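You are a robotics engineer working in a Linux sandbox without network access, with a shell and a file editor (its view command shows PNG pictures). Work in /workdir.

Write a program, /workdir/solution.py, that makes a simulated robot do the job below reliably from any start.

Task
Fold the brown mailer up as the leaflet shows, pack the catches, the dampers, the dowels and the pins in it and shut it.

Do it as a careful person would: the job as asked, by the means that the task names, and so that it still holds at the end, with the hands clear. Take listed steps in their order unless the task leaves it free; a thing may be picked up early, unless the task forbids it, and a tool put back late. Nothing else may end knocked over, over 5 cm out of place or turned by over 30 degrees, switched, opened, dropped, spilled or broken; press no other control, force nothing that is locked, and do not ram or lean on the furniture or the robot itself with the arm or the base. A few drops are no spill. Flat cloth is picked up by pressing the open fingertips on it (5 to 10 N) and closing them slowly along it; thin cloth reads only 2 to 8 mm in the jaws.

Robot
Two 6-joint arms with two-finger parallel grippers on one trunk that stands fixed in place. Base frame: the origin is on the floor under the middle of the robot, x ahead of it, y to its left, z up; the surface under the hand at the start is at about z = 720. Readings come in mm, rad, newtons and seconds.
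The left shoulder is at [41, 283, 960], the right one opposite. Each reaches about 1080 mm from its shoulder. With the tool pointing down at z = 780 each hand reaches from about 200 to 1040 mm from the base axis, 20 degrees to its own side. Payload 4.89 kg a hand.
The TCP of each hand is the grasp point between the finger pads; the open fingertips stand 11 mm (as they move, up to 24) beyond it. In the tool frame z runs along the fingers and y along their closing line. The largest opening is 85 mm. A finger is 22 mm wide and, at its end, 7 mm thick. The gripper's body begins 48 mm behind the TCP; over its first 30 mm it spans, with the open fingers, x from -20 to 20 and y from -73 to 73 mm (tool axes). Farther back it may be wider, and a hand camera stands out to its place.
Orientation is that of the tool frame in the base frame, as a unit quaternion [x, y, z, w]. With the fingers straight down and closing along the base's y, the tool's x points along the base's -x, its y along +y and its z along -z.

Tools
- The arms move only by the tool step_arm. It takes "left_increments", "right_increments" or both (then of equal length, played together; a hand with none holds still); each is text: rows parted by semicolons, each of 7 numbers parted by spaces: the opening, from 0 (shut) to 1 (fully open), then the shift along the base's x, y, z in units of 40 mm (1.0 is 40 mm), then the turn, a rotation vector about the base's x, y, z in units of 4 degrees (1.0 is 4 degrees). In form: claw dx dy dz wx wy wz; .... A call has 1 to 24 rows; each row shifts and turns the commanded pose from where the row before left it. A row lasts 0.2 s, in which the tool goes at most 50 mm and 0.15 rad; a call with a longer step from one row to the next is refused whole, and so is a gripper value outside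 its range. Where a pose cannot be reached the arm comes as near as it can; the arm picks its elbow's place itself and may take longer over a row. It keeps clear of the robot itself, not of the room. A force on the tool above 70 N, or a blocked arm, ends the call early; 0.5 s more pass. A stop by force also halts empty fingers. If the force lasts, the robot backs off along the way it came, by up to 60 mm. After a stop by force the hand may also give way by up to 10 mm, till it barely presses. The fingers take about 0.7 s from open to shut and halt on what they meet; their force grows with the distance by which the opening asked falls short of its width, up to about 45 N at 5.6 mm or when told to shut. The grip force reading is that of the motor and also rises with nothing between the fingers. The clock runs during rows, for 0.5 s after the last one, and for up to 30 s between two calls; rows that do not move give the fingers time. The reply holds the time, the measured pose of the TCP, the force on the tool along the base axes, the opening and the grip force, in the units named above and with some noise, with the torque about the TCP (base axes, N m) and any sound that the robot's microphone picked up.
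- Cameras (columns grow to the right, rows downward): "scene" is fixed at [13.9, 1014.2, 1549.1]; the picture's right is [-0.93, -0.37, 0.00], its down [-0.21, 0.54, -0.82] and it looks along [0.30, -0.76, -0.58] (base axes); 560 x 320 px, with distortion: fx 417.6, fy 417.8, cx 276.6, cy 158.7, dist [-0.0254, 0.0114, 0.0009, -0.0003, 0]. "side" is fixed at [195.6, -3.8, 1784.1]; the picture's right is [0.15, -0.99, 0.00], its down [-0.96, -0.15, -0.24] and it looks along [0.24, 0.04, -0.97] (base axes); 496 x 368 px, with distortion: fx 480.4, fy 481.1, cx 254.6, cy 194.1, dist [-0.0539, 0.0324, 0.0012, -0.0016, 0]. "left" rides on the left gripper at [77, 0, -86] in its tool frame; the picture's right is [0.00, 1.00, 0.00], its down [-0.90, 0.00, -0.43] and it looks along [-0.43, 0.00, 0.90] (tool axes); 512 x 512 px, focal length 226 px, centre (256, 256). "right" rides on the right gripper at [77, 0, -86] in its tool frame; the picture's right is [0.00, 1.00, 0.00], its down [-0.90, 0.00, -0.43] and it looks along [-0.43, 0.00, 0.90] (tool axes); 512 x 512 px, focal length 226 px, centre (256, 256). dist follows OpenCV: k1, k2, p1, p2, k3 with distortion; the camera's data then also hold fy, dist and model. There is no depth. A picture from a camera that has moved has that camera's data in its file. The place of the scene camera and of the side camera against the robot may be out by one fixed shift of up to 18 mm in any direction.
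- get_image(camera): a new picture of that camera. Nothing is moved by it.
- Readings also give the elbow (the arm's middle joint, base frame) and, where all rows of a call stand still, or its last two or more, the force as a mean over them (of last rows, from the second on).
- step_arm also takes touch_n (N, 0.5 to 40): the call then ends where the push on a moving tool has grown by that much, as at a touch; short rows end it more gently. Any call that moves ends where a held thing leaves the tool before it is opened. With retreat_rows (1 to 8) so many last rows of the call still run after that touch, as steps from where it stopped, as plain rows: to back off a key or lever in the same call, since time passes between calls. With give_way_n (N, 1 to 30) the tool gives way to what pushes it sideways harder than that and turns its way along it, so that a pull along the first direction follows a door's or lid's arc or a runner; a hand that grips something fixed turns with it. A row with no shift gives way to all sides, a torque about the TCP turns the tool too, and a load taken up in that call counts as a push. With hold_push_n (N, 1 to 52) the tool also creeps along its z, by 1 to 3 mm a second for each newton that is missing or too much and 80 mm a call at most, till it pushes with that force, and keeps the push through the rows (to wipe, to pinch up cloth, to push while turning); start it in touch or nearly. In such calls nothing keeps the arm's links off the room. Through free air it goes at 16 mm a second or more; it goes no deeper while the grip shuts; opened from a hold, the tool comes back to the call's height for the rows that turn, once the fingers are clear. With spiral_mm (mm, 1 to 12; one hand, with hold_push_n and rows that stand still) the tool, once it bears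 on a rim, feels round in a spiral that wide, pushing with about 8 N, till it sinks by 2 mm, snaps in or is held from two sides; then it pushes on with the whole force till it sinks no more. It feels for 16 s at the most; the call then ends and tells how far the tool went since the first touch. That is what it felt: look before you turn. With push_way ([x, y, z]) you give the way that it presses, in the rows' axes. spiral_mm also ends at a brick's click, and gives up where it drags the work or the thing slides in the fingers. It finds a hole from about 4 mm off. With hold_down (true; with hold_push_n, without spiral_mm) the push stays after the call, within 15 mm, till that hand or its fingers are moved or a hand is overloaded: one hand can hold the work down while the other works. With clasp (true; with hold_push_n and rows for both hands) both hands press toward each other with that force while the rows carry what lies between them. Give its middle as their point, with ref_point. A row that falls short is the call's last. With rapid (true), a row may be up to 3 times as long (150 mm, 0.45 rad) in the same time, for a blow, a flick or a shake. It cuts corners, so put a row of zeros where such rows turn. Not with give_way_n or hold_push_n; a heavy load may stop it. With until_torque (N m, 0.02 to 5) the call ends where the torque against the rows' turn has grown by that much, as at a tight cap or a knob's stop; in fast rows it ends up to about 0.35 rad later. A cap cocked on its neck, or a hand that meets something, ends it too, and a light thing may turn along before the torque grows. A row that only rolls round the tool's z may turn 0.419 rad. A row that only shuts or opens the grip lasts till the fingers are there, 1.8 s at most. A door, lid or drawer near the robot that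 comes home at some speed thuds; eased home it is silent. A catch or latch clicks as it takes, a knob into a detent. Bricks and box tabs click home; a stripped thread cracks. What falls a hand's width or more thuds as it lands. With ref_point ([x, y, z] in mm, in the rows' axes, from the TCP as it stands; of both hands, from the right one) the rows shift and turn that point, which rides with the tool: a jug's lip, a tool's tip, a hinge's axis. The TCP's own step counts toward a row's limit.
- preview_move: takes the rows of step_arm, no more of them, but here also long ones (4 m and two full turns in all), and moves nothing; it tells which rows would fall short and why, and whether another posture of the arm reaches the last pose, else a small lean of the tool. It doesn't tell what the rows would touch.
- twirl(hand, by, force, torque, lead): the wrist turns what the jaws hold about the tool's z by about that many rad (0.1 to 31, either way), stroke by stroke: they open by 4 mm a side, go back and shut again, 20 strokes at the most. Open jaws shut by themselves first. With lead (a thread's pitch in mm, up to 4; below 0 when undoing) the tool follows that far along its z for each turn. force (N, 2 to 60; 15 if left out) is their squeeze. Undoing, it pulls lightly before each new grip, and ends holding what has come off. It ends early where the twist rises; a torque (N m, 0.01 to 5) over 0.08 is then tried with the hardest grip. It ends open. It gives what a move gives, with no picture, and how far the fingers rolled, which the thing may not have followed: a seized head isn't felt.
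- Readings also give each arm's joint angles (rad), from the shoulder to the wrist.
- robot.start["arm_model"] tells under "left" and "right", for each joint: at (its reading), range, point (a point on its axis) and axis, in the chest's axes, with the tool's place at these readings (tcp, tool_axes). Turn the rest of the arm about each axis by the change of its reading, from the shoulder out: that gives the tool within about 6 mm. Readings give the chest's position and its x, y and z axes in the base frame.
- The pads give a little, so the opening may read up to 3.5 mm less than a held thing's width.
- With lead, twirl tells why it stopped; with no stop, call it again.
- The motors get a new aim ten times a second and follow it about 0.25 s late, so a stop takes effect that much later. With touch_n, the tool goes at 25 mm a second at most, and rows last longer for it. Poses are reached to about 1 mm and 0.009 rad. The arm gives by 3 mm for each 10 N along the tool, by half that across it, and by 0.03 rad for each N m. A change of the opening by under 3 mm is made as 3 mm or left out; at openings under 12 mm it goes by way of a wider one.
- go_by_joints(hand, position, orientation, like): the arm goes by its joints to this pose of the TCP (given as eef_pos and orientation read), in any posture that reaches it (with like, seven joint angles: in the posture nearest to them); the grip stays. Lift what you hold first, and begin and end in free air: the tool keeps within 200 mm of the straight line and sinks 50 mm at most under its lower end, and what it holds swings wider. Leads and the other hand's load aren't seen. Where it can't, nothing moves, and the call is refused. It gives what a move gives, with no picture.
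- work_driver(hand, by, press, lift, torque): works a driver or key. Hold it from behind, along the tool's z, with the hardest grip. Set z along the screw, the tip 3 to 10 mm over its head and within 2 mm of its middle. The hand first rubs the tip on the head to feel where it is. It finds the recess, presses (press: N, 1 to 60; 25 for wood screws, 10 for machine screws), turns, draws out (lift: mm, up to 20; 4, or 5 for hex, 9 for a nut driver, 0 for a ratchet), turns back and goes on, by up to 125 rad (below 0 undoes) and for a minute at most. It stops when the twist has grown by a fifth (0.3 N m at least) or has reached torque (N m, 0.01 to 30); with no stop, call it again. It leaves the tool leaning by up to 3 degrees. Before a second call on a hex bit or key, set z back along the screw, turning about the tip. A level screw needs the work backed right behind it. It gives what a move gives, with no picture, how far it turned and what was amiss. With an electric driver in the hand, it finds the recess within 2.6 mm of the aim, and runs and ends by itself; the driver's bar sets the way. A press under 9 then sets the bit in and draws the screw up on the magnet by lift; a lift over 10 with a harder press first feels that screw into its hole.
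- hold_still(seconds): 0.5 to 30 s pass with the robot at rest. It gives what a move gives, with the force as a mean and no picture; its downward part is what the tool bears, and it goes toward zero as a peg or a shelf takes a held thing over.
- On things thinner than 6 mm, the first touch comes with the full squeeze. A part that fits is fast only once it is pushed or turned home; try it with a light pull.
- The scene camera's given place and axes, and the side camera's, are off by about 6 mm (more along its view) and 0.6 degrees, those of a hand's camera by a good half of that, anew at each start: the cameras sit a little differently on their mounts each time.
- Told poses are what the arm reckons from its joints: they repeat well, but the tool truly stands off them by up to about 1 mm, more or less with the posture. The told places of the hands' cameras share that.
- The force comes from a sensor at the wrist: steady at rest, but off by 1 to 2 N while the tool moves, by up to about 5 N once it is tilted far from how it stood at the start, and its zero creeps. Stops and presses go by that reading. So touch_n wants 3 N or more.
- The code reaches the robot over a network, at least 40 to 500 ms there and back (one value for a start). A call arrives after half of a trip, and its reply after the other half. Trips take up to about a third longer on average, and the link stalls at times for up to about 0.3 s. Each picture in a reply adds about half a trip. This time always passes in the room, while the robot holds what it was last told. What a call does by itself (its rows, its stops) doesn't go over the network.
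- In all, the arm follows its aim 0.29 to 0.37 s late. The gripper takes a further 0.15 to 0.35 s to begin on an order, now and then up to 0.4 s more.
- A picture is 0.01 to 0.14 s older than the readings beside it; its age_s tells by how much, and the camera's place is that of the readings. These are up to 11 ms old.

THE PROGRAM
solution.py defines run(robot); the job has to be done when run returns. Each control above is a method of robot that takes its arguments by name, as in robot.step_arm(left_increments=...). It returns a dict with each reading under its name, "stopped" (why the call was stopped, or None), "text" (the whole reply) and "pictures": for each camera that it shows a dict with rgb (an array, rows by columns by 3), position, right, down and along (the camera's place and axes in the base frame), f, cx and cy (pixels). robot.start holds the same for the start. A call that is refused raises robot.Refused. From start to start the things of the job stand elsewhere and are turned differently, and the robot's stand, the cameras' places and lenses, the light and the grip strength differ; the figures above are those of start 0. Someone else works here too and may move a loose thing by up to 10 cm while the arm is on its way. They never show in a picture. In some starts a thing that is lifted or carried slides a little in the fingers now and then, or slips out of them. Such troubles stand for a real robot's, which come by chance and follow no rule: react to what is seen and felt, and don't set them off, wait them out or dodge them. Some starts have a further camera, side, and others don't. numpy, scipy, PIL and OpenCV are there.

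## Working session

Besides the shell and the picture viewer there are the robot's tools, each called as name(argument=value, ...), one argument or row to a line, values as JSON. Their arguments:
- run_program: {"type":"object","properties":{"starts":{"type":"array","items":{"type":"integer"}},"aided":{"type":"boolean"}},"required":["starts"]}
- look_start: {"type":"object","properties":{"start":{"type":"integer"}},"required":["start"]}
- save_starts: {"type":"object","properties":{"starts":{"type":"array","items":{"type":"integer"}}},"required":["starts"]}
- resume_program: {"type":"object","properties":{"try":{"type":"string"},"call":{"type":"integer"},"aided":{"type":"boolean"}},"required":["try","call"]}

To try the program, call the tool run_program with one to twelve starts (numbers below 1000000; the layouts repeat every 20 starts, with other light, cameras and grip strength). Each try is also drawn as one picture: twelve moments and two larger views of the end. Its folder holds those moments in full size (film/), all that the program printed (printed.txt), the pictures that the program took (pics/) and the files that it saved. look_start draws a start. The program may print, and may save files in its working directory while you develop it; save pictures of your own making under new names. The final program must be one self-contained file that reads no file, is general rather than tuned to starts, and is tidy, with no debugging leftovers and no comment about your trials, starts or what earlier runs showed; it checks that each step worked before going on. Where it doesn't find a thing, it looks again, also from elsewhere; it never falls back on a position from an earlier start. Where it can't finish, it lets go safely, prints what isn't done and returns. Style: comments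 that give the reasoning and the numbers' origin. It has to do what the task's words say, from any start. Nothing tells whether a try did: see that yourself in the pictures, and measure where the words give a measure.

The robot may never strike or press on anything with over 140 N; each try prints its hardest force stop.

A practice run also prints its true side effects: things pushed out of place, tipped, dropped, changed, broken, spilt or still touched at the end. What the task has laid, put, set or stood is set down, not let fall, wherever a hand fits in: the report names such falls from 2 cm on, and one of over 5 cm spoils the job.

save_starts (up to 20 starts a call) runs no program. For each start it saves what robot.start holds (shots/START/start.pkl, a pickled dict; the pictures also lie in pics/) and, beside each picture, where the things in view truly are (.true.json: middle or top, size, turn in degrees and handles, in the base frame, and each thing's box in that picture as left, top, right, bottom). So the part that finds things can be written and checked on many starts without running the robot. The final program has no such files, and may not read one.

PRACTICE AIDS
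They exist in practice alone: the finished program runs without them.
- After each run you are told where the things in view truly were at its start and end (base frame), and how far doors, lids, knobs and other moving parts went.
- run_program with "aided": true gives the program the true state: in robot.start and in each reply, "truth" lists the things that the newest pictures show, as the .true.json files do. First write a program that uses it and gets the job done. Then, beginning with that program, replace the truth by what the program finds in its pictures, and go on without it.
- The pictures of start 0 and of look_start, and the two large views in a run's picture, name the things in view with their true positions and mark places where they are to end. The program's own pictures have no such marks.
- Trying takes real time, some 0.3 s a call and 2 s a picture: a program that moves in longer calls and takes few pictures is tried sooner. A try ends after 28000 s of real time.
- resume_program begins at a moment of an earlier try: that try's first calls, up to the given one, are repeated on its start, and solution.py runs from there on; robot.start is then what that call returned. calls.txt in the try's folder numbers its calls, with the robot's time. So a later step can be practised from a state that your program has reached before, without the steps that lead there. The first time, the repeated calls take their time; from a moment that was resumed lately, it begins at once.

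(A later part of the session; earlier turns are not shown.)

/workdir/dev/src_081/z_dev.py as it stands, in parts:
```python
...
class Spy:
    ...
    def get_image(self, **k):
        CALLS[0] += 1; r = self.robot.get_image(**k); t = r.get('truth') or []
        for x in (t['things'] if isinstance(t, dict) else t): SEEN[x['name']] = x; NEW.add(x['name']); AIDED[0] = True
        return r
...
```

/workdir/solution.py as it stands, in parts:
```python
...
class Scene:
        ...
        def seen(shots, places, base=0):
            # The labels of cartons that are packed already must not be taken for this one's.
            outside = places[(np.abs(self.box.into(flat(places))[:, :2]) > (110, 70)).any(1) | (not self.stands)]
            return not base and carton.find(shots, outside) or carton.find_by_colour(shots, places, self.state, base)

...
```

run_program(
  starts=[141,144,150,152,153,154,155,156,157],
)

```text
start 141: the program ran to its end; ended at 858 s after 313 calls; force stops 0; side effects: none; picture: runs/084_start141/film.png
truly, at the start (base frame, mm): brown mailer middle [507.0, -3.0, 721.0], turned -88.0 degrees; catches middle [620.0, 397.0, 729.0], turned 134.0 degrees; brown mailer inside top [511.0, -3.0, 723.0], turned -88.0 degrees; dampers middle [739.0, 194.0, 729.0], turned -147.0 degrees; dowels middle [759.0, -211.0, 729.0], turned 106.0 degrees; pins middle [666.0, -372.0, 729.0], turned 55.0 degrees; brown mailer right inner wall middle [512.0, -190.0, 721.0], turned to 0.0 degrees (shut 90.0, open 0.0); brown mailer right lid wing middle [672.0, -105.0, 721.0], turned to 0.0 degrees (shut 90.0, open 0.0); brown mailer right back ear middle [591.0, -119.0, 721.0], turned to 0.0 degrees (shut 90.0, open 0.0); brown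 mailer right wall top middle [512.0, -159.0, 721.0], turned to 0.0 degrees (shut 90.0, open 0.0); brown mailer left inner wall middle [501.0, 184.0, 721.0], turned to 0.0 degrees (shut 90.0, open 0.0); brown mailer right outer wall middle [511.0, -129.0, 721.0], turned to -0.0 degrees (shut 90.0, open 0.0); brown mailer left wall top middle [502.0, 154.0, 721.0], turned to 0.0 degrees (shut 90.0, open 0.0); brown mailer left back ear middle [584.0, 118.0, 721.0], turned to 0.0 degrees (shut 90.0, open 0.0); brown mailer left lid wing middle [666.0, 109.0, 721.0], turned to 0.0 degrees (shut 90.0, open 0.0); brown mailer left outer wall middle [503.0, 123.0, 721.0], turned to -0.0 degrees (shut 90.0, open 0.0)
truly, at the end (base frame, mm): brown mailer middle [480.0, 163.0, 721.0], turned -2.0 degrees; catches middle [429.0, 133.0, 732.0], turned 179.0 degrees; brown mailer inside top [480.0, 167.0, 723.0], turned -2.0 degrees; dampers middle [434.0, 176.0, 732.0], turned -1.0 degrees; dowels middle [521.0, 145.0, 732.0], turned -174.0 degrees; pins middle [526.0, 189.0, 732.0], turned -177.0 degrees; brown mailer tuck flap middle [481.0, 188.0, 874.0], turned to 103.0 degrees (shut 90.0, open 0.0); brown mailer lid middle [482.0, 214.0, 829.0], turned to 3.4 degrees (shut 90.0, open 0.0); brown mailer right lid wing middle [568.0, 191.0, 829.0], turned to 91.2 degrees (shut 90.0, open 0.0); brown mailer left lid wing middle [396.0, 197.0, 829.0], turned to 94.0 degrees (shut 90.0, open 0.0); brown mailer right wall top middle [575.0, 160.0, 777.0], turned to 86.1 degrees (shut 90.0, open 0.0); brown mailer left wall top middle [385.0, 166.0, 776.0], turned to 92.9 degrees (shut 90.0, open 0.0); brown mailer back wall middle [482.0, 217.0, 749.0], turned to 89.6 degrees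 (shut 90.0, open 0.0); brown mailer right inner wall middle [572.0, 160.0, 750.0], turned to 93.2 degrees (shut 90.0, open 0.0); brown mailer right back ear middle [576.0, 190.0, 748.0], turned to 89.5 degrees (shut 90.0, open 0.0); brown mailer right outer wall middle [579.0, 159.0, 749.0], turned to 89.5 degrees (shut 90.0, open 0.0)
truly, parts that move: brown mailer right inner wall turns from 90 (shut) to 0 (open) degrees: 0 at the start, 0 to 107.1 on the way, 93.2 at the end; brown mailer right lid wing turns from 90 (shut) to 0 (open) degrees: 0 at the start, 0 to 172 on the way, 91.2 at the end; brown mailer right back ear turns from 90 (shut) to 0 (open) degrees: 0 at the start, -0.1 to 162.6 on the way, 89.5 at the end; brown mailer right wall top turns from 90 (shut) to 0 (open) degrees: 0 at the start, 0 to 97.4 on the way, 86.1 at the end; brown mailer left inner wall turns from 90 (shut) to 0 (open) degrees: 0 at the start, 0 to 110.5 on the way, 86 at the end; brown mailer right outer wall turns from 90 (shut) to 0 (open) degrees: -0 at the start, -0.3 to 90.5 on the way, 89.5 at the end; brown mailer left wall top turns from 90 (shut) to 0 (open) degrees: 0 at the start, 0 to 94 on the way, 92.9 at the end; brown mailer left back ear turns from 90 (shut) to 0 (open) degrees: 0 at the start, 0 to 160.7 on the way, 89.5 at the end
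shutting the lid: the flap does not bend
shutting the lid: the flap does not bend
shutting the lid: the mailer is not where and as it should be
shutting the lid: the mailer is not where and as it should be
shutting the lid: the mailer is not where and as it should be
Not done: shutting the lid

start 144: the program ran to its end; ended at 856 s after 284 calls; force stops 0; side effects: none; picture: runs/084_start144/film.png
truly, at the start (base frame, mm): brown mailer middle [511.0, -72.0, 721.0], turned -80.0 degrees; catches middle [450.0, 235.0, 729.0], turned 142.0 degrees; brown mailer inside top [515.0, -72.0, 723.0], turned -80.0 degrees; dampers middle [744.0, 175.0, 729.0], turned -170.0 degrees; dowels middle [652.0, -251.0, 729.0], turned 2.0 degrees; pins middle [537.0, -404.0, 729.0], turned 90.0 degrees; brown mailer left back ear middle [570.0, 58.0, 721.0], turned to 0.0 degrees (shut 90.0, open 0.0); brown mailer left wall top middle [484.0, 82.0, 721.0], turned to 0.0 degrees (shut 90.0, open 0.0); brown mailer left inner wall middle [479.0, 112.0, 721.0], turned to 0.0 degrees (shut 90.0, open 0.0); brown mailer left outer wall middle [489.0, 52.0, 721.0], turned to -0.0 degrees (shut 90.0, open 0.0); brown mailer left lid wing middle [653.0, 61.0, 721.0], turned to 0.0 degrees (shut 90.0, open 0.0); brown mailer left front ear middle [412.0, 30.0, 721.0], turned to -0.0 degrees (shut 90.0, open 0.0); brown mailer back wall middle [592.0, -58.0, 721.0], turned to -0.0 degrees (shut 90.0, open 0.0); brown mailer lid middle [670.0, -44.0, 721.0], turned to -0.0 degrees (shut 90.0, open 0.0); brown mailer right inner wall middle [544.0, -257.0, 721.0], turned to 0.0 degrees (shut 90.0, open 0.0); brown mailer front wall middle [431.0, -87.0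, 721.0], turned to 0.0 degrees (shut 90.0, open 0.0)
truly, at the end (base frame, mm): brown mailer middle [497.0, -2.0, 721.0], turned -89.0 degrees; catches middle [480.0, 33.0, 732.0], turned 91.0 degrees; brown mailer inside top [501.0, -2.0, 723.0], turned -89.0 degrees; dampers middle [522.0, 31.0, 732.0], turned -89.0 degrees; dowels middle [480.0, -43.0, 732.0], turned 91.0 degrees; pins middle [520.0, -44.0, 732.0], turned 92.0 degrees; brown mailer right wall top middle [498.0, -97.0, 777.0], turned to 88.7 degrees (shut 90.0, open 0.0); brown mailer left wall top middle [496.0, 94.0, 776.0], turned to 93.4 degrees (shut 90.0, open 0.0); brown mailer right back ear middle [528.0, -96.0, 747.0], turned to 89.5 degrees (shut 90.0, open 0.0); brown mailer left back ear middle [526.0, 94.0, 747.0], turned to 89.5 degrees (shut 90.0, open 0.0); brown mailer right outer wall middle [499.0, -100.0, 749.0], turned to 89.5 degrees (shut 90.0, open 0.0); brown mailer left outer wall middle [496.0, 97.0, 749.0], turned to 89.5 degrees (shut 90.0, open 0.0); brown mailer right lid wing middle [498.0, -88.0, 755.0], turned to 93.0 degrees (shut 90.0, open 0.0); brown mailer left lid wing middle [496.0, 84.0, 755.0], turned to 92.8 degrees (shut 90.0, open 0.0); brown mailer right inner wall middle [498.0, -93.0, 750.0], turned to 90.6 degrees (shut 90.0, open 0.0); brown mailer left inner wall middle [496.0, 90.0, 749.0], turned to 85.8 degrees (shut 90.0, open 0.0)
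truly, parts that move: brown mailer left back ear turns from 90 (shut) to 0 (open) degrees: 0 at the start, 0 to 162.4 on the way, 89.5 at the end; brown mailer left wall top turns from 90 (shut) to 0 (open) degrees: 0 at the start, 0 to 99.4 on the way, 93.4 at the end; brown mailer left inner wall turns from 90 (shut) to 0 (open) degrees: 0 at the start, 0 to 103.6 on the way, 85.8 at the end; brown mailer left outer wall turns from 90 (shut) to 0 (open) degrees: -0 at the start, -0.2 to 90.5 on the way, 89.5 at the end; brown mailer left lid wing turns from 90 (shut) to 0 (open) degrees: 0 at the start, 0 to 169.5 on the way, 92.8 at the end; brown mailer left front ear turns from 90 (shut) to 0 (open) degrees: -0 at the start, -0.1 to 168.4 on the way, 89.5 at the end; brown mailer back wall turns from 90 (shut) to 0 (open) degrees: -0 at the start, -0 to 134.3 on the way, 91.3 at the end; brown mailer lid turns from 90 (shut) to 0 (open) degrees: -0 at the start, -1.6 to 90 on the way, 90 at the end
The mailer is folded, packed and shut.

start 150: the program ran to its end; ended at 665 s after 228 calls; force stops 1, the hardest at 70 N; side effects: none; picture: runs/084_start150/film.png
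truly, at the start (base frame, mm): brown mailer middle [555.0, 110.0, 721.0], turned -120.0 degrees; catches middle [816.0, 227.0, 729.0], turned 131.0 degrees; brown mailer inside top [558.0, 108.0, 723.0], turned -120.0 degrees; dampers middle [476.0, 379.0, 729.0], turned 97.0 degrees; dowels middle [687.0, -183.0, 729.0], turned 16.0 degrees; pins middle [575.0, -169.0, 729.0], turned 33.0 degrees; brown mailer left inner wall middle [649.0, 272.0, 721.0], turned to 0.0 degrees (shut 90.0, open 0.0); brown mailer left wall top middle [633.0, 246.0, 721.0], turned to 0.0 degrees (shut 90.0, open 0.0); brown mailer left front ear middle [545.0, 253.0, 721.0], turned to -0.0 degrees (shut 90.0, open 0.0); brown mailer left outer wall middle [618.0, 219.0, 721.0], turned to -0.0 degrees (shut 90.0, open 0.0); brown mailer left back ear middle [683.0, 172.0, 721.0], turned to 0.0 degrees (shut 90.0, open 0.0); brown mailer right back ear middle [564.0, -33.0, 721.0], turned to 0.0 degrees (shut 90.0, open 0.0); brown mailer right inner wall middle [461.0, -52.0, 721.0], turned to 0.0 degrees (shut 90.0, open 0.0); brown mailer right lid wing middle [641.0, -64.0, 721.0], turned to 0.0 degrees (shut 90.0, open 0.0); brown mailer right wall top middle [476.0, -26.0, 721.0], turned to 0.0 degrees (shut 90.0, open 0.0); brown mailer front wall middle [484.0, 151.0, 721.0], turned to 0.0 degrees (shut 90.0, open 0.0)
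truly, at the end (base frame, mm): brown mailer middle [597.0, 37.0, 721.0], turned -62.0 degrees; catches middle [816.0, 227.0, 729.0], turned 131.0 degrees; brown mailer inside top [601.0, 39.0, 723.0], turned -62.0 degrees; dampers middle [477.0, 412.0, 729.0], turned 90.0 degrees; dowels middle [716.0, -229.0, 729.0], turned 90.0 degrees; pins middle [596.0, -329.0, 729.0], turned 90.0 degrees; brown mailer left lid wing middle [642.0, 182.0, 816.0], turned to 0.1 degrees (shut 90.0, open 0.0); brown mailer tuck flap middle [724.0, 104.0, 882.0], turned to -0.2 degrees (shut 90.0, open 0.0); brown mailer left inner wall middle [520.0, 184.0, 780.0], turned to 6.6 degrees (shut 90.0, open 0.0); brown mailer lid middle [691.0, 87.0, 815.0], turned to 0.1 degrees (shut 90.0, open 0.0); brown mailer right inner wall middle [650.0, -64.0, 779.0], turned to 67.7 degrees (shut 90.0, open 0.0); brown mailer right front ear middle [596.0, -72.0, 757.0], turned to 86.4 degrees (shut 90.0, open 0.0); brown mailer left wall top middle [530.0, 165.0, 757.0], turned to 4.3 degrees (shut 90.0, open 0.0); brown mailer left back ear middle [593.0, 144.0, 756.0], turned to 86.1 degrees (shut 90.0, open 0.0); brown mailer front wall middle [534.0, 4.0, 743.0], turned to 51.4 degrees (shut 90.0, open 0.0); brown mailer right wall top middle [661.0, -85.0, 763.0], turned to 40.5 degrees (shut 90.0, open 0.0)
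truly, parts that move: brown mailer left inner wall turns from 90 (shut) to 0 (open) degrees: 0 at the start, 0 to 9.2 on the way, 6.6 at the end; brown mailer left wall top turns from 90 (shut) to 0 (open) degrees: 0 at the start, 0 to 8.9 on the way, 4.3 at the end; brown mailer left front ear turns from 90 (shut) to 0 (open) degrees: -0 at the start, -0.3 to 167.6 on the way, 87.9 at the end; brown mailer left outer wall turns from 90 (shut) to 0 (open) degrees: -0 at the start, -0.2 to 71.1 on the way, 37.5 at the end; brown mailer left back ear turns from 90 (shut) to 0 (open) degrees: 0 at the start, 0 to 163.8 on the way, 86.1 at the end; brown mailer right back ear turns from 90 (shut) to 0 (open) degrees: 0 at the start, -0.1 to 163.8 on the way, 83 at the end; brown mailer right inner wall turns from 90 (shut) to 0 (open) degrees: 0 at the start, 0 to 114 on the way, 67.7 at the end; brown mailer right lid wing turns from 90 (shut) to 0 (open) degrees: 0 at the start, 0 to 0.1 on the way, 0.1 at the end
locking the right side: the tabs have not clicked home
locking the right side: stopped in row 12 (right hand): the force on the tool passed its limit at 70 N (the readings are from after the stop); the commanded pose is now the measured one
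locking the right side: did not get hold of the front wall
locking the right side: did not get hold of the front wall
locking the right side: did not get hold of the front wall
Not done: locking the right side, locking the left side, packing the catches, packing the dampers, packing the dowels, packing the pins, folding the wings and the flap, shutting the lid

start 152: the program ran to its end; ended at 790 s after 283 calls; force stops 0; side effects: none; picture: runs/084_start152/film.png
truly, at the start (base frame, mm): brown mailer middle [611.0, -15.0, 721.0], turned -150.0 degrees; catches middle [594.0, 239.0, 729.0], turned -106.0 degrees; brown mailer inside top [613.0, -18.0, 723.0], turned -150.0 degrees; dampers middle [602.0, 359.0, 729.0], turned 73.0 degrees; dowels middle [710.0, -419.0, 729.0], turned -111.0 degrees; pins middle [501.0, -247.0, 729.0], turned 111.0 degrees; brown mailer tuck flap middle [729.0, -221.0, 721.0], turned to -0.0 degrees (shut 90.0, open 0.0); brown mailer left front ear middle [675.0, 113.0, 721.0], turned to -0.0 degrees (shut 90.0, open 0.0); brown mailer front wall middle [571.0, 56.0, 721.0], turned to 0.0 degrees (shut 90.0, open 0.0); brown mailer right lid wing middle [599.0, -209.0, 721.0], turned to 0.0 degrees (shut 90.0, open 0.0); brown mailer lid middle [691.0, -155.0, 721.0], turned to -0.0 degrees (shut 90.0, open 0.0); brown mailer left outer wall middle [721.0, 48.0, 721.0], turned to -0.0 degrees (shut 90.0, open 0.0); brown mailer right front ear middle [469.0, -4.0, 721.0], turned to -0.0 degrees (shut 90.0, open 0.0); brown mailer left wall top middle [748.0, 63.0, 721.0], turned to 0.0 degrees (shut 90.0, open 0.0); brown mailer right back ear middle [548.0, -143.0, 721.0], turned to 0.0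 degrees (shut 90.0, open 0.0); brown mailer left inner wall middle [774.0, 78.0, 721.0], turned to 0.0 degrees (shut 90.0, open 0.0)
truly, at the end (base frame, mm): brown mailer middle [552.0, -6.0, 721.0], turned -89.0 degrees; catches middle [532.0, 29.0, 732.0], turned -88.0 degrees; brown mailer inside top [556.0, -6.0, 723.0], turned -89.0 degrees; dampers middle [572.0, 28.0, 732.0], turned 92.0 degrees; dowels middle [532.0, -47.0, 732.0], turned -89.0 degrees; pins middle [576.0, -48.0, 732.0], turned 94.0 degrees; brown mailer left wall top middle [550.0, 89.0, 776.0], turned to 91.6 degrees (shut 90.0, open 0.0); brown mailer right wall top middle [553.0, -101.0, 777.0], turned to 85.8 degrees (shut 90.0, open 0.0); brown mailer left back ear middle [579.0, 90.0, 747.0], turned to 89.5 degrees (shut 90.0, open 0.0); brown mailer left outer wall middle [550.0, 92.0, 749.0], turned to 89.5 degrees (shut 90.0, open 0.0); brown mailer right back ear middle [583.0, -101.0, 747.0], turned to 89.5 degrees (shut 90.0, open 0.0); brown mailer left lid wing middle [550.0, 80.0, 754.0], turned to 93.1 degrees (shut 90.0, open 0.0); brown mailer left inner wall middle [550.0, 85.0, 749.0], turned to 87.7 degrees (shut 90.0, open 0.0); brown mailer right outer wall middle [554.0, -105.0, 749.0], turned to 89.5 degrees (shut 90.0, open 0.0); brown mailer right lid wing middle [554.0, -92.0, 754.0], turned to 92.9 degrees (shut 90.0, open 0.0); brown mailer right inner wall middle [553.0, -97.0, 750.0], turned to 93.4 degrees (shut 90.0, open 0.0)
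truly, parts that move: brown mailer tuck flap turns from 90 (shut) to 0 (open) degrees: -0 at the start, -2.1 to 114.8 on the way, 88.4 at the end; brown mailer left front ear turns from 90 (shut) to 0 (open) degrees: -0 at the start, -0.5 to 166.4 on the way, 89.5 at the end; brown mailer front wall turns from 90 (shut) to 0 (open) degrees: 0 at the start, -0.7 to 94.4 on the way, 89.1 at the end; brown mailer right lid wing turns from 90 (shut) to 0 (open) degrees: 0 at the start, 0 to 172 on the way, 92.9 at the end; brown mailer lid turns from 90 (shut) to 0 (open) degrees: -0 at the start, -1.6 to 91.2 on the way, 91.2 at the end; brown mailer left outer wall turns from 90 (shut) to 0 (open) degrees: -0 at the start, -0.2 to 90.5 on the way, 89.5 at the end; brown mailer right front ear turns from 90 (shut) to 0 (open) degrees: -0 at the start, -0.5 to 163.9 on the way, 89.5 at the end; brown mailer left wall top turns from 90 (shut) to 0 (open) degrees: 0 at the start, 0 to 99.4 on the way, 91.6 at the end
The mailer is folded, packed and shut.

start 153: the program ran to its end; ended at 742 s after 271 calls; force stops 0; side effects: none; picture: runs/084_start153/film.png
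truly, at the start (base frame, mm): brown mailer middle [580.0, 91.0, 721.0], turned -87.0 degrees; catches middle [541.0, 448.0, 729.0], turned 121.0 degrees; brown mailer inside top [584.0, 91.0, 723.0], turned -87.0 degrees; dampers middle [685.0, 297.0, 729.0], turned 63.0 degrees; dowels middle [486.0, -141.0, 729.0], turned 131.0 degrees; pins middle [677.0, -207.0, 729.0], turned 136.0 degrees; brown mailer right inner wall middle [589.0, -96.0, 721.0], turned to 0.0 degrees (shut 90.0, open 0.0); brown mailer right wall top middle [588.0, -66.0, 721.0], turned to 0.0 degrees (shut 90.0, open 0.0); brown mailer right outer wall middle [586.0, -35.0, 721.0], turned to -0.0 degrees (shut 90.0, open 0.0); brown mailer right front ear middle [506.0, -31.0, 721.0], turned to -0.0 degrees (shut 90.0, open 0.0); brown mailer right back ear middle [666.0, -24.0, 721.0], turned to 0.0 degrees (shut 90.0, open 0.0); brown mailer left inner wall middle [571.0, 278.0, 721.0], turned to 0.0 degrees (shut 90.0, open 0.0); brown mailer left wall top middle [573.0, 248.0, 721.0], turned to 0.0 degrees (shut 90.0, open 0.0); brown mailer front wall middle [499.0, 87.0, 721.0], turned to 0.0 degrees (shut 90.0, open 0.0); brown mailer left back ear middle [655.0, 213.0, 721.0], turned to 0.0 degrees (shut 90.0, open 0.0); brown mailer left outer wall middle [574.0, 217.0, 721.0], turned to -0.0 degrees (shut 90.0, open 0.0)
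truly, at the end (base frame, mm): brown mailer middle [505.0, 1.0, 721.0], turned -89.0 degrees; catches middle [486.0, 36.0, 732.0], turned 91.0 degrees; brown mailer inside top [509.0, 1.0, 723.0], turned -89.0 degrees; dampers middle [528.0, 35.0, 732.0], turned 92.0 degrees; dowels middle [485.0, -41.0, 732.0], turned 91.0 degrees; brown mailer right wall top middle [507.0, -95.0, 777.0], turned to 87.2 degrees (shut 90.0, open 0.0); brown mailer left wall top middle [504.0, 96.0, 777.0], turned to 90.2 degrees (shut 90.0, open 0.0); brown mailer right back ear middle [536.0, -94.0, 747.0], turned to 89.5 degrees (shut 90.0, open 0.0); brown mailer left back ear middle [534.0, 96.0, 747.0], turned to 89.5 degrees (shut 90.0, open 0.0); brown mailer right outer wall middle [507.0, -98.0, 749.0], turned to 89.5 degrees (shut 90.0, open 0.0); brown mailer left outer wall middle [504.0, 99.0, 749.0], turned to 89.5 degrees (shut 90.0, open 0.0); brown mailer right lid wing middle [506.0, -86.0, 755.0], turned to 92.3 degrees (shut 90.0, open 0.0); brown mailer left lid wing middle [504.0, 86.0, 756.0], turned to 93.1 degrees (shut 90.0, open 0.0); brown mailer right inner wall middle [506.0, -91.0, 750.0], turned to 92.0 degrees (shut 90.0, open 0.0); brown mailer left inner wall middle [504.0, 92.0, 749.0], turned to 89.1 degrees (shut 90.0, open 0.0); brown mailer right front ear middle [476.0, -95.0, 748.0], turned to 89.5 degrees (shut 90.0, open 0.0)
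truly, parts that move: brown mailer right inner wall turns from 90 (shut) to 0 (open) degrees: 0 at the start, 0 to 109.2 on the way, 92 at the end; brown mailer right wall top turns from 90 (shut) to 0 (open) degrees: 0 at the start, 0 to 99.2 on the way, 87.2 at the end; brown mailer right outer wall turns from 90 (shut) to 0 (open) degrees: -0 at the start, -0.3 to 90.5 on the way, 89.5 at the end; brown mailer right front ear turns from 90 (shut) to 0 (open) degrees: -0 at the start, -0.3 to 163.3 on the way, 89.5 at the end; brown mailer right back ear turns from 90 (shut) to 0 (open) degrees: 0 at the start, 0 to 164.1 on the way, 89.5 at the end; brown mailer left inner wall turns from 90 (shut) to 0 (open) degrees: 0 at the start, 0 to 109.1 on the way, 89.1 at the end; brown mailer left wall top turns from 90 (shut) to 0 (open) degrees: 0 at the start, 0 to 99 on the way, 90.2 at the end; brown mailer front wall turns from 90 (shut) to 0 (open) degrees: 0 at the start, -0.4 to 93.4 on the way, 89.1 at the end
The mailer is folded, packed and shut.

start 154: the program ran to its end; ended at 838 s after 279 calls; force stops 0; side effects: none; picture: runs/084_start154/film.png
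truly, at the start (base frame, mm): brown mailer middle [490.0, 51.0, 721.0], turned 32.0 degrees; catches middle [653.0, 255.0, 729.0], turned -97.0 degrees; brown mailer inside top [488.0, 55.0, 723.0], turned 32.0 degrees; dampers middle [553.0, 400.0, 729.0], turned 102.0 degrees; dowels middle [391.0, -332.0, 729.0], turned -75.0 degrees; pins middle [543.0, -248.0, 729.0], turned -6.0 degrees; brown mailer right lid wing middle [496.0, 245.0, 721.0], turned to 0.0 degrees (shut 90.0, open 0.0); brown mailer right inner wall middle [649.0, 150.0, 721.0], turned to 0.0 degrees (shut 90.0, open 0.0); brown mailer right back ear middle [549.0, 182.0, 721.0], turned to 0.0 degrees (shut 90.0, open 0.0); brown mailer right wall top middle [624.0, 134.0, 721.0], turned to 0.0 degrees (shut 90.0, open 0.0); brown mailer right outer wall middle [597.0, 117.0, 721.0], turned to -0.0 degrees (shut 90.0, open 0.0); mailer leaflet middle [844.0, -23.0, 853.0], turned -90.0 degrees; brown mailer front wall middle [533.0, -18.0, 721.0], turned to 0.0 degrees (shut 90.0, open 0.0); brown mailer left front ear middle [432.0, -79.0, 721.0], turned to -0.0 degrees (shut 90.0, open 0.0); brown mailer lid middle [405.0, 188.0, 721.0], turned to -0.0 degrees (shut 90.0, open 0.0); brown mailer right front ear middle [633.0, 45.0, 721.0], turned to -0.0 degrees (shut 90.0, open 0.0)
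truly, at the end (base frame, mm): brown mailer middle [493.0, -4.0, 721.0], turned -89.0 degrees; catches middle [475.0, 31.0, 732.0], turned -89.0 degrees; brown mailer inside top [497.0, -4.0, 723.0], turned -89.0 degrees; dampers middle [517.0, 30.0, 732.0], turned 91.0 degrees; dowels middle [476.0, -45.0, 732.0], turned -89.0 degrees; pins middle [519.0, -47.0, 732.0], turned -88.0 degrees; brown mailer right wall top middle [495.0, -99.0, 777.0], turned to 87.7 degrees (shut 90.0, open 0.0); brown mailer left wall top middle [491.0, 91.0, 776.0], turned to 90.8 degrees (shut 90.0, open 0.0); brown mailer right back ear middle [524.0, -99.0, 747.0], turned to 89.5 degrees (shut 90.0, open 0.0); brown mailer left back ear middle [521.0, 92.0, 747.0], turned to 89.5 degrees (shut 90.0, open 0.0); brown mailer right outer wall middle [495.0, -102.0, 749.0], turned to 89.5 degrees (shut 90.0, open 0.0); brown mailer left outer wall middle [491.0, 95.0, 749.0], turned to 89.5 degrees (shut 90.0, open 0.0); brown mailer right lid wing middle [494.0, -90.0, 755.0], turned to 93.2 degrees (shut 90.0, open 0.0); brown mailer right inner wall middle [494.0, -95.0, 750.0], turned to 91.5 degrees (shut 90.0, open 0.0); brown mailer left lid wing middle [491.0, 82.0, 755.0], turned to 93.8 degrees (shut 90.0, open 0.0); brown mailer left inner wall middle [491.0, 87.0, 749.0], turned to 88.4 degrees (shut 90.0, open 0.0)
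truly, parts that move: brown mailer right lid wing turns from 90 (shut) to 0 (open) degrees: 0 at the start, 0 to 172 on the way, 93.2 at the end; brown mailer right inner wall turns from 90 (shut) to 0 (open) degrees: 0 at the start, 0 to 109.6 on the way, 91.5 at the end; brown mailer right back ear turns from 90 (shut) to 0 (open) degrees: 0 at the start, -0.1 to 166.8 on the way, 89.5 at the end; brown mailer right wall top turns from 90 (shut) to 0 (open) degrees: 0 at the start, 0 to 99.3 on the way, 87.7 at the end; brown mailer right outer wall turns from 90 (shut) to 0 (open) degrees: -0 at the start, -0.4 to 90.5 on the way, 89.5 at the end; brown mailer front wall turns from 90 (shut) to 0 (open) degrees: 0 at the start, -0.5 to 109.6 on the way, 89.1 at the end; brown mailer left front ear turns from 90 (shut) to 0 (open) degrees: -0 at the start, -0.3 to 163.8 on the way, 89.5 at the end; brown mailer lid turns from 90 (shut) to 0 (open) degrees: -0 at the start, -1.3 to 90.4 on the way, 90.4 at the end
The mailer is folded, packed and shut.

start 155: the program ran to its end; ended at 792 s after 279 calls; force stops 0; side effects: none; picture: runs/084_start155/film.png
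truly, at the start (base frame, mm): brown mailer middle [435.0, 15.0, 721.0], turned -97.0 degrees; catches middle [494.0, 334.0, 729.0], turned -6.0 degrees; brown mailer inside top [439.0, 14.0, 723.0], turned -97.0 degrees; dampers middle [599.0, 290.0, 729.0], turned 107.0 degrees; dowels middle [502.0, -266.0, 729.0], turned 2.0 degrees; pins middle [390.0, -317.0, 729.0], turned -91.0 degrees; brown mailer left inner wall middle [457.0, 200.0, 721.0], turned to 0.0 degrees (shut 90.0, open 0.0); brown mailer left back ear middle [529.0, 123.0, 721.0], turned to 0.0 degrees (shut 90.0, open 0.0); brown mailer left wall top middle [454.0, 170.0, 721.0], turned to 0.0 degrees (shut 90.0, open 0.0); brown mailer left outer wall middle [450.0, 140.0, 721.0], turned to -0.0 degrees (shut 90.0, open 0.0); brown mailer right back ear middle [500.0, -113.0, 721.0], turned to 0.0 degrees (shut 90.0, open 0.0); brown mailer right inner wall middle [412.0, -171.0, 721.0], turned to 0.0 degrees (shut 90.0, open 0.0); brown mailer right lid wing middle [583.0, -111.0, 721.0], turned to 0.0 degrees (shut 90.0, open 0.0); brown mailer left lid wing middle [609.0, 101.0, 721.0], turned to 0.0 degrees (shut 90.0, open 0.0); brown mailer right wall top middle [416.0, -141.0, 721.0], turned to 0.0 degrees (shut 90.0, open 0.0); brown mailer right outer wall middle [420.0, -111.0, 721.0], turned to -0.0 degrees (shut 90.0, open 0.0)
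truly, at the end (base frame, mm): brown mailer middle [479.0, -1.0, 721.0], turned -89.0 degrees; catches middle [461.0, 34.0, 732.0], turned -89.0 degrees; brown mailer inside top [483.0, -1.0, 723.0], turned -89.0 degrees; dampers middle [503.0, 33.0, 732.0], turned 91.0 degrees; dowels middle [463.0, -42.0, 732.0], turned 91.0 degrees; pins middle [505.0, -42.0, 732.0], turned -89.0 degrees; brown mailer left wall top middle [478.0, 95.0, 776.0], turned to 92.6 degrees (shut 90.0, open 0.0); brown mailer right wall top middle [481.0, -96.0, 777.0], turned to 88.0 degrees (shut 90.0, open 0.0); brown mailer left back ear middle [507.0, 95.0, 747.0], turned to 89.5 degrees (shut 90.0, open 0.0); brown mailer left outer wall middle [478.0, 98.0, 749.0], turned to 89.5 degrees (shut 90.0, open 0.0); brown mailer right back ear middle [511.0, -95.0, 747.0], turned to 89.5 degrees (shut 90.0, open 0.0); brown mailer left lid wing middle [478.0, 85.0, 754.0], turned to 93.5 degrees (shut 90.0, open 0.0); brown mailer left inner wall middle [478.0, 91.0, 749.0], turned to 86.7 degrees (shut 90.0, open 0.0); brown mailer right outer wall middle [481.0, -99.0, 749.0], turned to 89.5 degrees (shut 90.0, open 0.0); brown mailer right lid wing middle [481.0, -86.0, 754.0], turned to 94.4 degrees (shut 90.0, open 0.0); brown mailer right inner wall middle [481.0, -92.0, 750.0], turned to 91.2 degrees (shut 90.0, open 0.0)
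truly, parts that move: brown mailer left inner wall turns from 90 (shut) to 0 (open) degrees: 0 at the start, 0 to 105.6 on the way, 86.7 at the end; brown mailer left back ear turns from 90 (shut) to 0 (open) degrees: 0 at the start, 0 to 162.2 on the way, 89.5 at the end; brown mailer left wall top turns from 90 (shut) to 0 (open) degrees: 0 at the start, 0 to 99.4 on the way, 92.6 at the end; brown mailer left outer wall turns from 90 (shut) to 0 (open) degrees: -0 at the start, -0.3 to 90.5 on the way, 89.5 at the end; brown mailer right back ear turns from 90 (shut) to 0 (open) degrees: 0 at the start, -0.2 to 163 on the way, 89.5 at the end; brown mailer right inner wall turns from 90 (shut) to 0 (open) degrees: 0 at the start, 0 to 105.3 on the way, 91.2 at the end; brown mailer right lid wing turns from 90 (shut) to 0 (open) degrees: 0 at the start, 0 to 172 on the way, 94.4 at the end; brown mailer left lid wing turns from 90 (shut) to 0 (open) degrees: 0 at the start, 0 to 170 on the way, 93.5 at the end
The mailer is folded, packed and shut.

start 156: the program ran to its end; ended at 763 s after 272 calls; force stops 0; side effects: none; picture: runs/084_start156/film.png
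truly, at the start (base frame, mm): brown mailer middle [559.0, 10.0, 721.0], turned -37.0 degrees; catches middle [546.0, 341.0, 729.0], turned -102.0 degrees; brown mailer inside top [561.0, 14.0, 723.0], turned -37.0 degrees; dampers middle [450.0, 293.0, 729.0], turned 59.0 degrees; dowels middle [597.0, -386.0, 729.0], turned 50.0 degrees; pins middle [458.0, -285.0, 729.0], turned 98.0 degrees; brown mailer tuck flap middle [702.0, 200.0, 721.0], turned to -0.0 degrees (shut 90.0, open 0.0); brown mailer left lid wing middle [571.0, 204.0, 721.0], turned to 0.0 degrees (shut 90.0, open 0.0); brown mailer lid middle [656.0, 139.0, 721.0], turned to -0.0 degrees (shut 90.0, open 0.0); brown mailer right front ear middle [605.0, -125.0, 721.0], turned to -0.0 degrees (shut 90.0, open 0.0); brown mailer front wall middle [510.0, -54.0, 721.0], turned to 0.0 degrees (shut 90.0, open 0.0); brown mailer left back ear middle [512.0, 146.0, 721.0], turned to 0.0 degrees (shut 90.0, open 0.0); brown mailer back wall middle [608.0, 76.0, 721.0], turned to -0.0 degrees (shut 90.0, open 0.0); brown mailer right lid wing middle [742.0, 76.0, 721.0], turned to 0.0 degrees (shut 90.0, open 0.0); brown mailer right outer wall middle [659.0, -65.0, 721.0], turned to -0.0 degrees (shut 90.0, open 0.0); brown mailer right wall top middle [684.0, -84.0, 721.0], turned to 0.0 degrees (shut 90.0, open 0.0)
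truly, at the end (base frame, mm): brown mailer middle [504.0, 3.0, 721.0], turned -89.0 degrees; catches middle [485.0, 38.0, 732.0], turned -89.0 degrees; brown mailer inside top [508.0, 3.0, 723.0], turned -89.0 degrees; dampers middle [527.0, 37.0, 732.0], turned 92.0 degrees; dowels middle [487.0, -38.0, 732.0], turned 91.0 degrees; pins middle [528.0, -38.0, 732.0], turned 91.0 degrees; brown mailer left wall top middle [503.0, 98.0, 776.0], turned to 93.4 degrees (shut 90.0, open 0.0); brown mailer right wall top middle [506.0, -92.0, 777.0], turned to 89.7 degrees (shut 90.0, open 0.0); brown mailer left back ear middle [532.0, 98.0, 747.0], turned to 89.5 degrees (shut 90.0, open 0.0); brown mailer left outer wall middle [503.0, 101.0, 749.0], turned to 89.5 degrees (shut 90.0, open 0.0); brown mailer right back ear middle [535.0, -92.0, 747.0], turned to 89.5 degrees (shut 90.0, open 0.0); brown mailer left lid wing middle [503.0, 89.0, 754.0], turned to 92.3 degrees (shut 90.0, open 0.0); brown mailer left inner wall middle [503.0, 94.0, 749.0], turned to 85.9 degrees (shut 90.0, open 0.0); brown mailer right outer wall middle [506.0, -96.0, 749.0], turned to 89.5 degrees (shut 90.0, open 0.0); brown mailer right lid wing middle [506.0, -83.0, 754.0], turned to 92.7 degrees (shut 90.0, open 0.0); brown mailer right inner wall middle [506.0, -89.0, 750.0], turned to 89.5 degrees (shut 90.0, open 0.0)
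truly, parts that move: brown mailer tuck flap turns from 90 (shut) to 0 (open) degrees: -0 at the start, -1.2 to 114.8 on the way, 88.4 at the end; brown mailer left lid wing turns from 90 (shut) to 0 (open) degrees: 0 at the start, 0 to 170.1 on the way, 92.3 at the end; brown mailer lid turns from 90 (shut) to 0 (open) degrees: -0 at the start, -1.7 to 91.1 on the way, 91.1 at the end; brown mailer right front ear turns from 90 (shut) to 0 (open) degrees: -0 at the start, -0.3 to 164.9 on the way, 89.5 at the end; brown mailer front wall turns from 90 (shut) to 0 (open) degrees: 0 at the start, -0.5 to 93.7 on the way, 89.1 at the end; brown mailer left back ear turns from 90 (shut) to 0 (open) degrees: 0 at the start, 0 to 165.7 on the way, 89.5 at the end; brown mailer back wall turns from 90 (shut) to 0 (open) degrees: -0 at the start, -0 to 134.9 on the way, 91.4 at the end; brown mailer right lid wing turns from 90 (shut) to 0 (open) degrees: 0 at the start, 0 to 172 on the way, 92.7 at the end
The mailer is folded, packed and shut.

start 157: the program ran to its end; ended at 758 s after 275 calls; force stops 0; side effects: none; picture: runs/084_start157/film.png
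truly, at the start (base frame, mm): brown mailer middle [491.0, -11.0, 721.0], turned -71.0 degrees; catches middle [522.0, 333.0, 729.0], turned -180.0 degrees; brown mailer inside top [495.0, -10.0, 723.0], turned -71.0 degrees; dampers middle [439.0, 423.0, 729.0], turned -17.0 degrees; dowels middle [385.0, -286.0, 729.0], turned 106.0 degrees; pins middle [616.0, -252.0, 729.0], turned 153.0 degrees; brown mailer left lid wing middle [609.0, 144.0, 721.0], turned to 0.0 degrees (shut 90.0, open 0.0); brown mailer right inner wall middle [553.0, -188.0, 721.0], turned to 0.0 degrees (shut 90.0, open 0.0); brown mailer right back ear middle [606.0, -96.0, 721.0], turned to 0.0 degrees (shut 90.0, open 0.0); brown mailer right wall top middle [543.0, -159.0, 721.0], turned to 0.0 degrees (shut 90.0, open 0.0); brown mailer right lid wing middle [680.0, -58.0, 721.0], turned to 0.0 degrees (shut 90.0, open 0.0); brown mailer right outer wall middle [533.0, -130.0, 721.0], turned to -0.0 degrees (shut 90.0, open 0.0); brown mailer left back ear middle [528.0, 127.0, 721.0], turned to 0.0 degrees (shut 90.0, open 0.0); brown mailer tuck flap middle [716.0, 68.0, 721.0], turned to -0.0 degrees (shut 90.0, open 0.0); brown mailer lid middle [644.0, 42.0, 721.0], turned to -0.0 degrees (shut 90.0, open 0.0); brown mailer left inner wall middle [429.0, 166.0, 721.0], turned to 0.0 degrees (shut 90.0, open 0.0)
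truly, at the end (base frame, mm): brown mailer middle [484.0, 3.0, 721.0], turned -91.0 degrees; catches middle [465.0, 39.0, 732.0], turned 89.0 degrees; brown mailer inside top [488.0, 3.0, 723.0], turned -91.0 degrees; dampers middle [509.0, 36.0, 732.0], turned -90.0 degrees; dowels middle [463.0, -37.0, 732.0], turned 87.0 degrees; pins middle [506.0, -39.0, 732.0], turned 89.0 degrees; brown mailer right wall top middle [483.0, -92.0, 777.0], turned to 86.9 degrees (shut 90.0, open 0.0); brown mailer left wall top middle [485.0, 98.0, 776.0], turned to 91.3 degrees (shut 90.0, open 0.0); brown mailer right back ear middle [512.0, -92.0, 747.0], turned to 89.5 degrees (shut 90.0, open 0.0); brown mailer left back ear middle [514.0, 98.0, 747.0], turned to 89.5 degrees (shut 90.0, open 0.0); brown mailer right outer wall middle [483.0, -95.0, 749.0], turned to 89.5 degrees (shut 90.0, open 0.0); brown mailer left outer wall middle [485.0, 102.0, 749.0], turned to 89.5 degrees (shut 90.0, open 0.0); brown mailer right lid wing middle [483.0, -82.0, 755.0], turned to 93.7 degrees (shut 90.0, open 0.0); brown mailer right inner wall middle [483.0, -88.0, 750.0], turned to 92.4 degrees (shut 90.0, open 0.0); brown mailer left lid wing middle [485.0, 89.0, 755.0], turned to 92.4 degrees (shut 90.0, open 0.0); brown mailer left inner wall middle [485.0, 95.0, 749.0], turned to 87.9 degrees (shut 90.0, open 0.0)
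truly, parts that move: brown mailer left lid wing turns from 90 (shut) to 0 (open) degrees: 0 at the start, 0 to 167.7 on the way, 92.4 at the end; brown mailer right inner wall turns from 90 (shut) to 0 (open) degrees: 0 at the start, 0 to 108.5 on the way, 92.4 at the end; brown mailer right back ear turns from 90 (shut) to 0 (open) degrees: 0 at the start, -0.2 to 164.7 on the way, 89.5 at the end; brown mailer right wall top turns from 90 (shut) to 0 (open) degrees: 0 at the start, 0 to 99.4 on the way, 86.9 at the end; brown mailer right lid wing turns from 90 (shut) to 0 (open) degrees: 0 at the start, 0 to 172 on the way, 93.7 at the end; brown mailer right outer wall turns from 90 (shut) to 0 (open) degrees: -0 at the start, -0.4 to 90.5 on the way, 89.5 at the end; brown mailer left back ear turns from 90 (shut) to 0 (open) degrees: 0 at the start, 0 to 166.5 on the way, 89.5 at the end; brown mailer tuck flap turns from 90 (shut) to 0 (open) degrees: -0 at the start, -1.4 to 112.1 on the way, 89.2 at the end
The mailer is folded, packed and shut.
```

```bash
cd /workdir
d=runs/084_start141; sed -n '262,313p' $d/calls.txt | awk '{printf "%s@%s%s ", $1,$2,($4=="get_image"?"*":"")}'; echo; ls $d/pics | grep png | tail -24 | tr '\n' ' '; echo; d=runs/084_start150; sed -n '140,228p' $d/calls.txt | awk '{printf "%s@%s%s ", $1,$2,($4=="get_image"?"*":"")}'; echo; ls $d/pics | grep png | tail -20 | tr '\n' ' '; sed -n '/def roll_side/,/def press_top/p' src/d_fold.py
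```

```text
262@749.7 263@752.9 264@755.1 265@759.2 266@764.0 267@764.2* 268@764.4* 269@768.4 270@771.4 271@772.9 272@774.3 273@779.8 274@785.4 275@787.8 276@793.4 277@798.7 278@803.1 279@804.9 280@806.9 281@811.1 282@813.4 283@814.4 284@819.1 285@819.3* 286@819.6* 287@822.2 288@822.4* 289@822.7* 290@826.0 291@827.0 292@829.1 293@830.1 294@832.1 295@832.2* 296@832.5* 297@835.7 298@835.9* 299@836.1* 300@839.5 301@840.4 302@842.6 303@843.6 304@845.5 305@845.7* 306@846.0* 307@850.3 308@850.4* 309@850.7* 310@854.3 311@855.3 312@857.4 313@858.4 
245_right.png 247_left.png 248_right.png 267_left.png 268_right.png 286_left.png 287_right.png 293_left.png 297_left.png 298_right.png 314_left.png 315_right.png 334_left.png 335_right.png 337_left.png 338_right.png 344_left.png 345_right.png 347_left.png 348_right.png 354_left.png 355_right.png 357_left.png 358_right.png 
140@384.0 141@386.1 142@389.2 143@393.9 144@396.2 145@396.4* 146@398.9 147@405.2 148@410.9 149@414.1 150@415.1 151@418.0 152@420.6 153@426.3 154@437.6 155@439.1 156@442.1 157@446.2 158@452.1 159@455.7 160@458.6 161@462.4 162@463.9 163@466.1 164@470.0 165@471.4 166@473.5 167@477.4 168@478.8 169@481.1 170@485.0 171@486.5 172@489.1 173@493.8 174@496.0 175@499.9 176@504.1 177@504.4* 178@504.7* 179@509.8 180@515.8 181@521.4 182@522.9 183@530.0 184@531.0 185@533.1 186@535.7 187@540.4 188@542.7 189@542.9* 190@545.4 191@551.7 192@557.4 193@559.0 194@561.8 195@564.2 196@569.9 197@572.9 198@575.6 199@578.5 200@581.1 201@585.8 202@590.5 203@590.7* 204@591.0* 205@596.6 206@600.9 207@603.1 208@605.5 209@607.7 210@612.4 211@616.7 212@616.9* 213@617.2* 214@622.6 215@626.9 216@629.1 217@631.4 218@633.6 219@638.3 220@642.6 221@642.8* 222@643.1* 223@648.9 224@653.6 225@655.9 226@658.2 227@660.4 228@665.1 
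080_right.png 121_left.png 128_left.png 133_left.png 134_right.png 144_right.png 153_right.png 157_left.png 158_right.png 170_left.png 180_right.png 216_left.png 217_right.png 229_right.png 245_left.png 246_right.png 255_left.png 256_right.png 265_left.png 266_right.png     def roll_side(self, hand, lid_hand=None):
        """One finger pushes the side up and its inner wall over the ears; the other then backs the outer wall.

        The ears pass under the wall's top only if the front and the back wall both are upright. On the first side
        the other hand has to hold the back, so the jaws stand skew and the outer pad pushes the front corner home."""
        s, box = hand.side, self.box
        need(self.angle('outer', s) > 28, 'the side has sunk')
        y, jaw = -10, vec(56, 0, -16)
        inner, w = vec(228, y, 110), np.linalg.norm(jaw)
        hand.to(box, (inner + jaw / 2) * (s, 1, 1), -90, (s * 16, 0), w, (0, 0, reach(w))).settle()
        self.span(hand, vec(228, y, 26), (228, y, 26) + jaw, 5)
        # The side reaches 114 mm from its crease. The inner finger's sloping back pushes it up from below that edge.
        for a in range(24, 91, 3):
            if a > 45:
                # The outer finger swings clear of the front wall, which leans out by 25 mm, or else of the side.
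                y, jaw = (y - 17 / 15, jaw + vec(-45, -65, -20) / 15) if lid_hand else (y, jaw + vec(14, 0, -10) / 15)
            offset = np.interp(a, (30, 90), (14, 19)), np.interp(a, (30, 90), (-18, -26))
            x, z = (98, BOARD / 2) + polar(114, a) + offset
            self.span(hand, vec(x, y, z), (x, y, z) + jaw, 2 if a == 24 else 1)
        # Once the outer wall stands against the ears, the inner wall turns on about the wall's top.
        for a in range(95, 136 if lid_hand else 171, 5):
            radius, behind = np.interp(a, (90, 135, 170), (33, 30, 37)), np.interp(a, (90, 135, 170), (19, 12, 5))
            x, z = (95, 56.6) + polar(radius, a) + polar(behind, a - 90)
            inner = vec(x, y, z)
            self.span(hand, inner, inner + jaw, 1)
        hand.wait()
        if lid_hand:
            self.span(hand, inner + (0, 19, 0), (91, -56, 46), 10).rest()
            self.span(hand, vec(70, 0, 66), (92.4, -57, 44), 8).rest()
            self.span(hand, vec(64, -4, 42), (92.6, -57.5, 40), 6).rest()
            peek(self, 'deeper'); rep(hand, box)  #D
            # The outer pad, 22 mm wide, rolls round the corner till the jaws are square to the wall.
            for skew, along, z in ((50, -5, 32), (40, 1, 30), (30, 7, 30), (15, 13, 30), (0, 19, 30)):
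                out = polar(1, -skew)
                outer = (99.35, -55) + polar(along, 90 - skew) - (.5 + max(0, along - 11) * sin(skew) / cos(skew)) * out
                inner = outer - out * (outer[0] + 11 * sin(skew) - 74) / cos(skew)
                self.span(hand, vec(*inner, z), (*outer, z), 4)
            y = -36
        else:
            self.span(hand, inner, (99, y, 49), 5).wait(4)
            self.span(hand, vec(64, y, 42), (99, y, 40), 6).rest()
            rep(hand, box, 'deeper')  #D
            self.span(hand, vec(74, y, 30), (99, y, 30), 4)
        # The tabs drag on the floor for the last 20 degrees, so the inner wall is pushed home by its lower edge.
        for inner, outer, z, steps in ((65, 100, 12, 5), (65, 100, 6, 3), (80, 99.5, 6, 6), (91.5, 98, 6, 6)):
            self.span(hand, vec(inner, y, z), (outer, y, z), steps).wait(2 * (z == 6))
        hand.wait(5, 0).run()
        rep(hand, box, 'clamp'); peek(self, 'clamp')  #D
        need(7 < hand.width < 12.5, 'the inner wall has not come down')      # outer wall, ear, inner wall: 9 mm

    def press_top(self, hand, x, y):
```

```bash
cd /workdir; cat > dev/pp.py <<'E'
import sys,cv2,numpy as np
d='/workdir/runs/'+sys.argv[1]+'/pics/'; import glob
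ims=[]
for k in sys.argv[2:]:
    i=np.clip(255*(cv2.imread(glob.glob(d+k+'_*.png')[0])[10:370,76:436]/255.)**.7,0,255).astype('u1'); cv2.putText(i,k,(4,18),0,.6,(255,255,255),2); ims.append(i)
while len(ims)%4 and len(ims)>4: ims.append(0*ims[0])
cv2.imwrite('/tmp/w.png',np.vstack([np.hstack(ims[k:k+4]) for k in range(0,len(ims),4)]))
E
python3 dev/pp.py 084_start141 297 298 314 315; sed -n '240,266p' runs/084_start141/calls.txt | awk '{printf "%s@%s%s ", $1,$2,($4=="get_image"?"*":"")}'
```

```text
240@687.9 241@688.1* 242@688.3* 243@694.1 244@698.2 245@700.9 246@702.3 247@702.4* 248@705.6 249@709.9 250@712.1 251@712.3* 252@712.5* 253@716.0 254@719.0 255@720.7 256@726.3 257@731.9 258@734.2 259@739.8 260@745.0 261@746.1 262@749.7 263@752.9 264@755.1 265@759.2 266@764.0 
```

View /tmp/w.png

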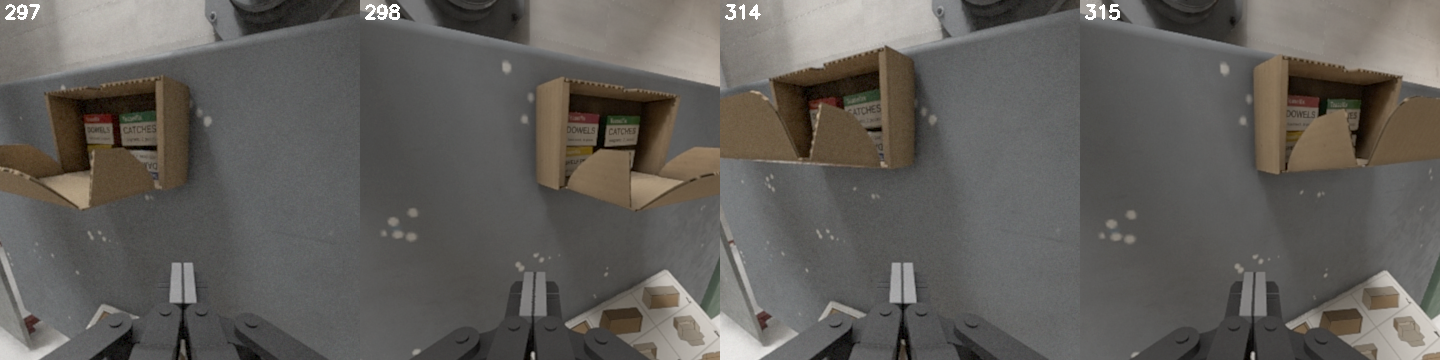

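```bash
cd /workdir; cat > dev/probe.py <<'E'
def run(robot):
    f = open('log.txt', 'w'); seen = {}
    for k in ('eef_pos', 'width', 'grasp_force', 'ft_force'):
        f.write('%s %s %s\n' % (k, robot.start['left_' + k], robot.start['right_' + k]))
    f.write(str([l for l in robot.start['text'].split('\n') if not l.startswith(('t:', 'left', 'right', 'chest'))]) + '\n')
    for c in ('scene', 'left', 'right', 'side'):
        try: r = robot.get_image(camera=c)
        except robot.Refused: continue
        t = r.get('truth') or []
        for x in (t['things'] if isinstance(t, dict) else t): seen[x['name']] = x
    f.write(' '.join('%s %.0f;' % (n.replace('brown mailer ', ''), x['now']) for n, x in sorted(seen.items()) if 'now' in x) + '\n')
    m = seen.get('brown mailer'); f.write(str(m and (m['centre'], m['yaw'], m['tilt'])) + '\n'); f.close()
E
cp dev/probe.py solution.py
```

```text
(no output)
```

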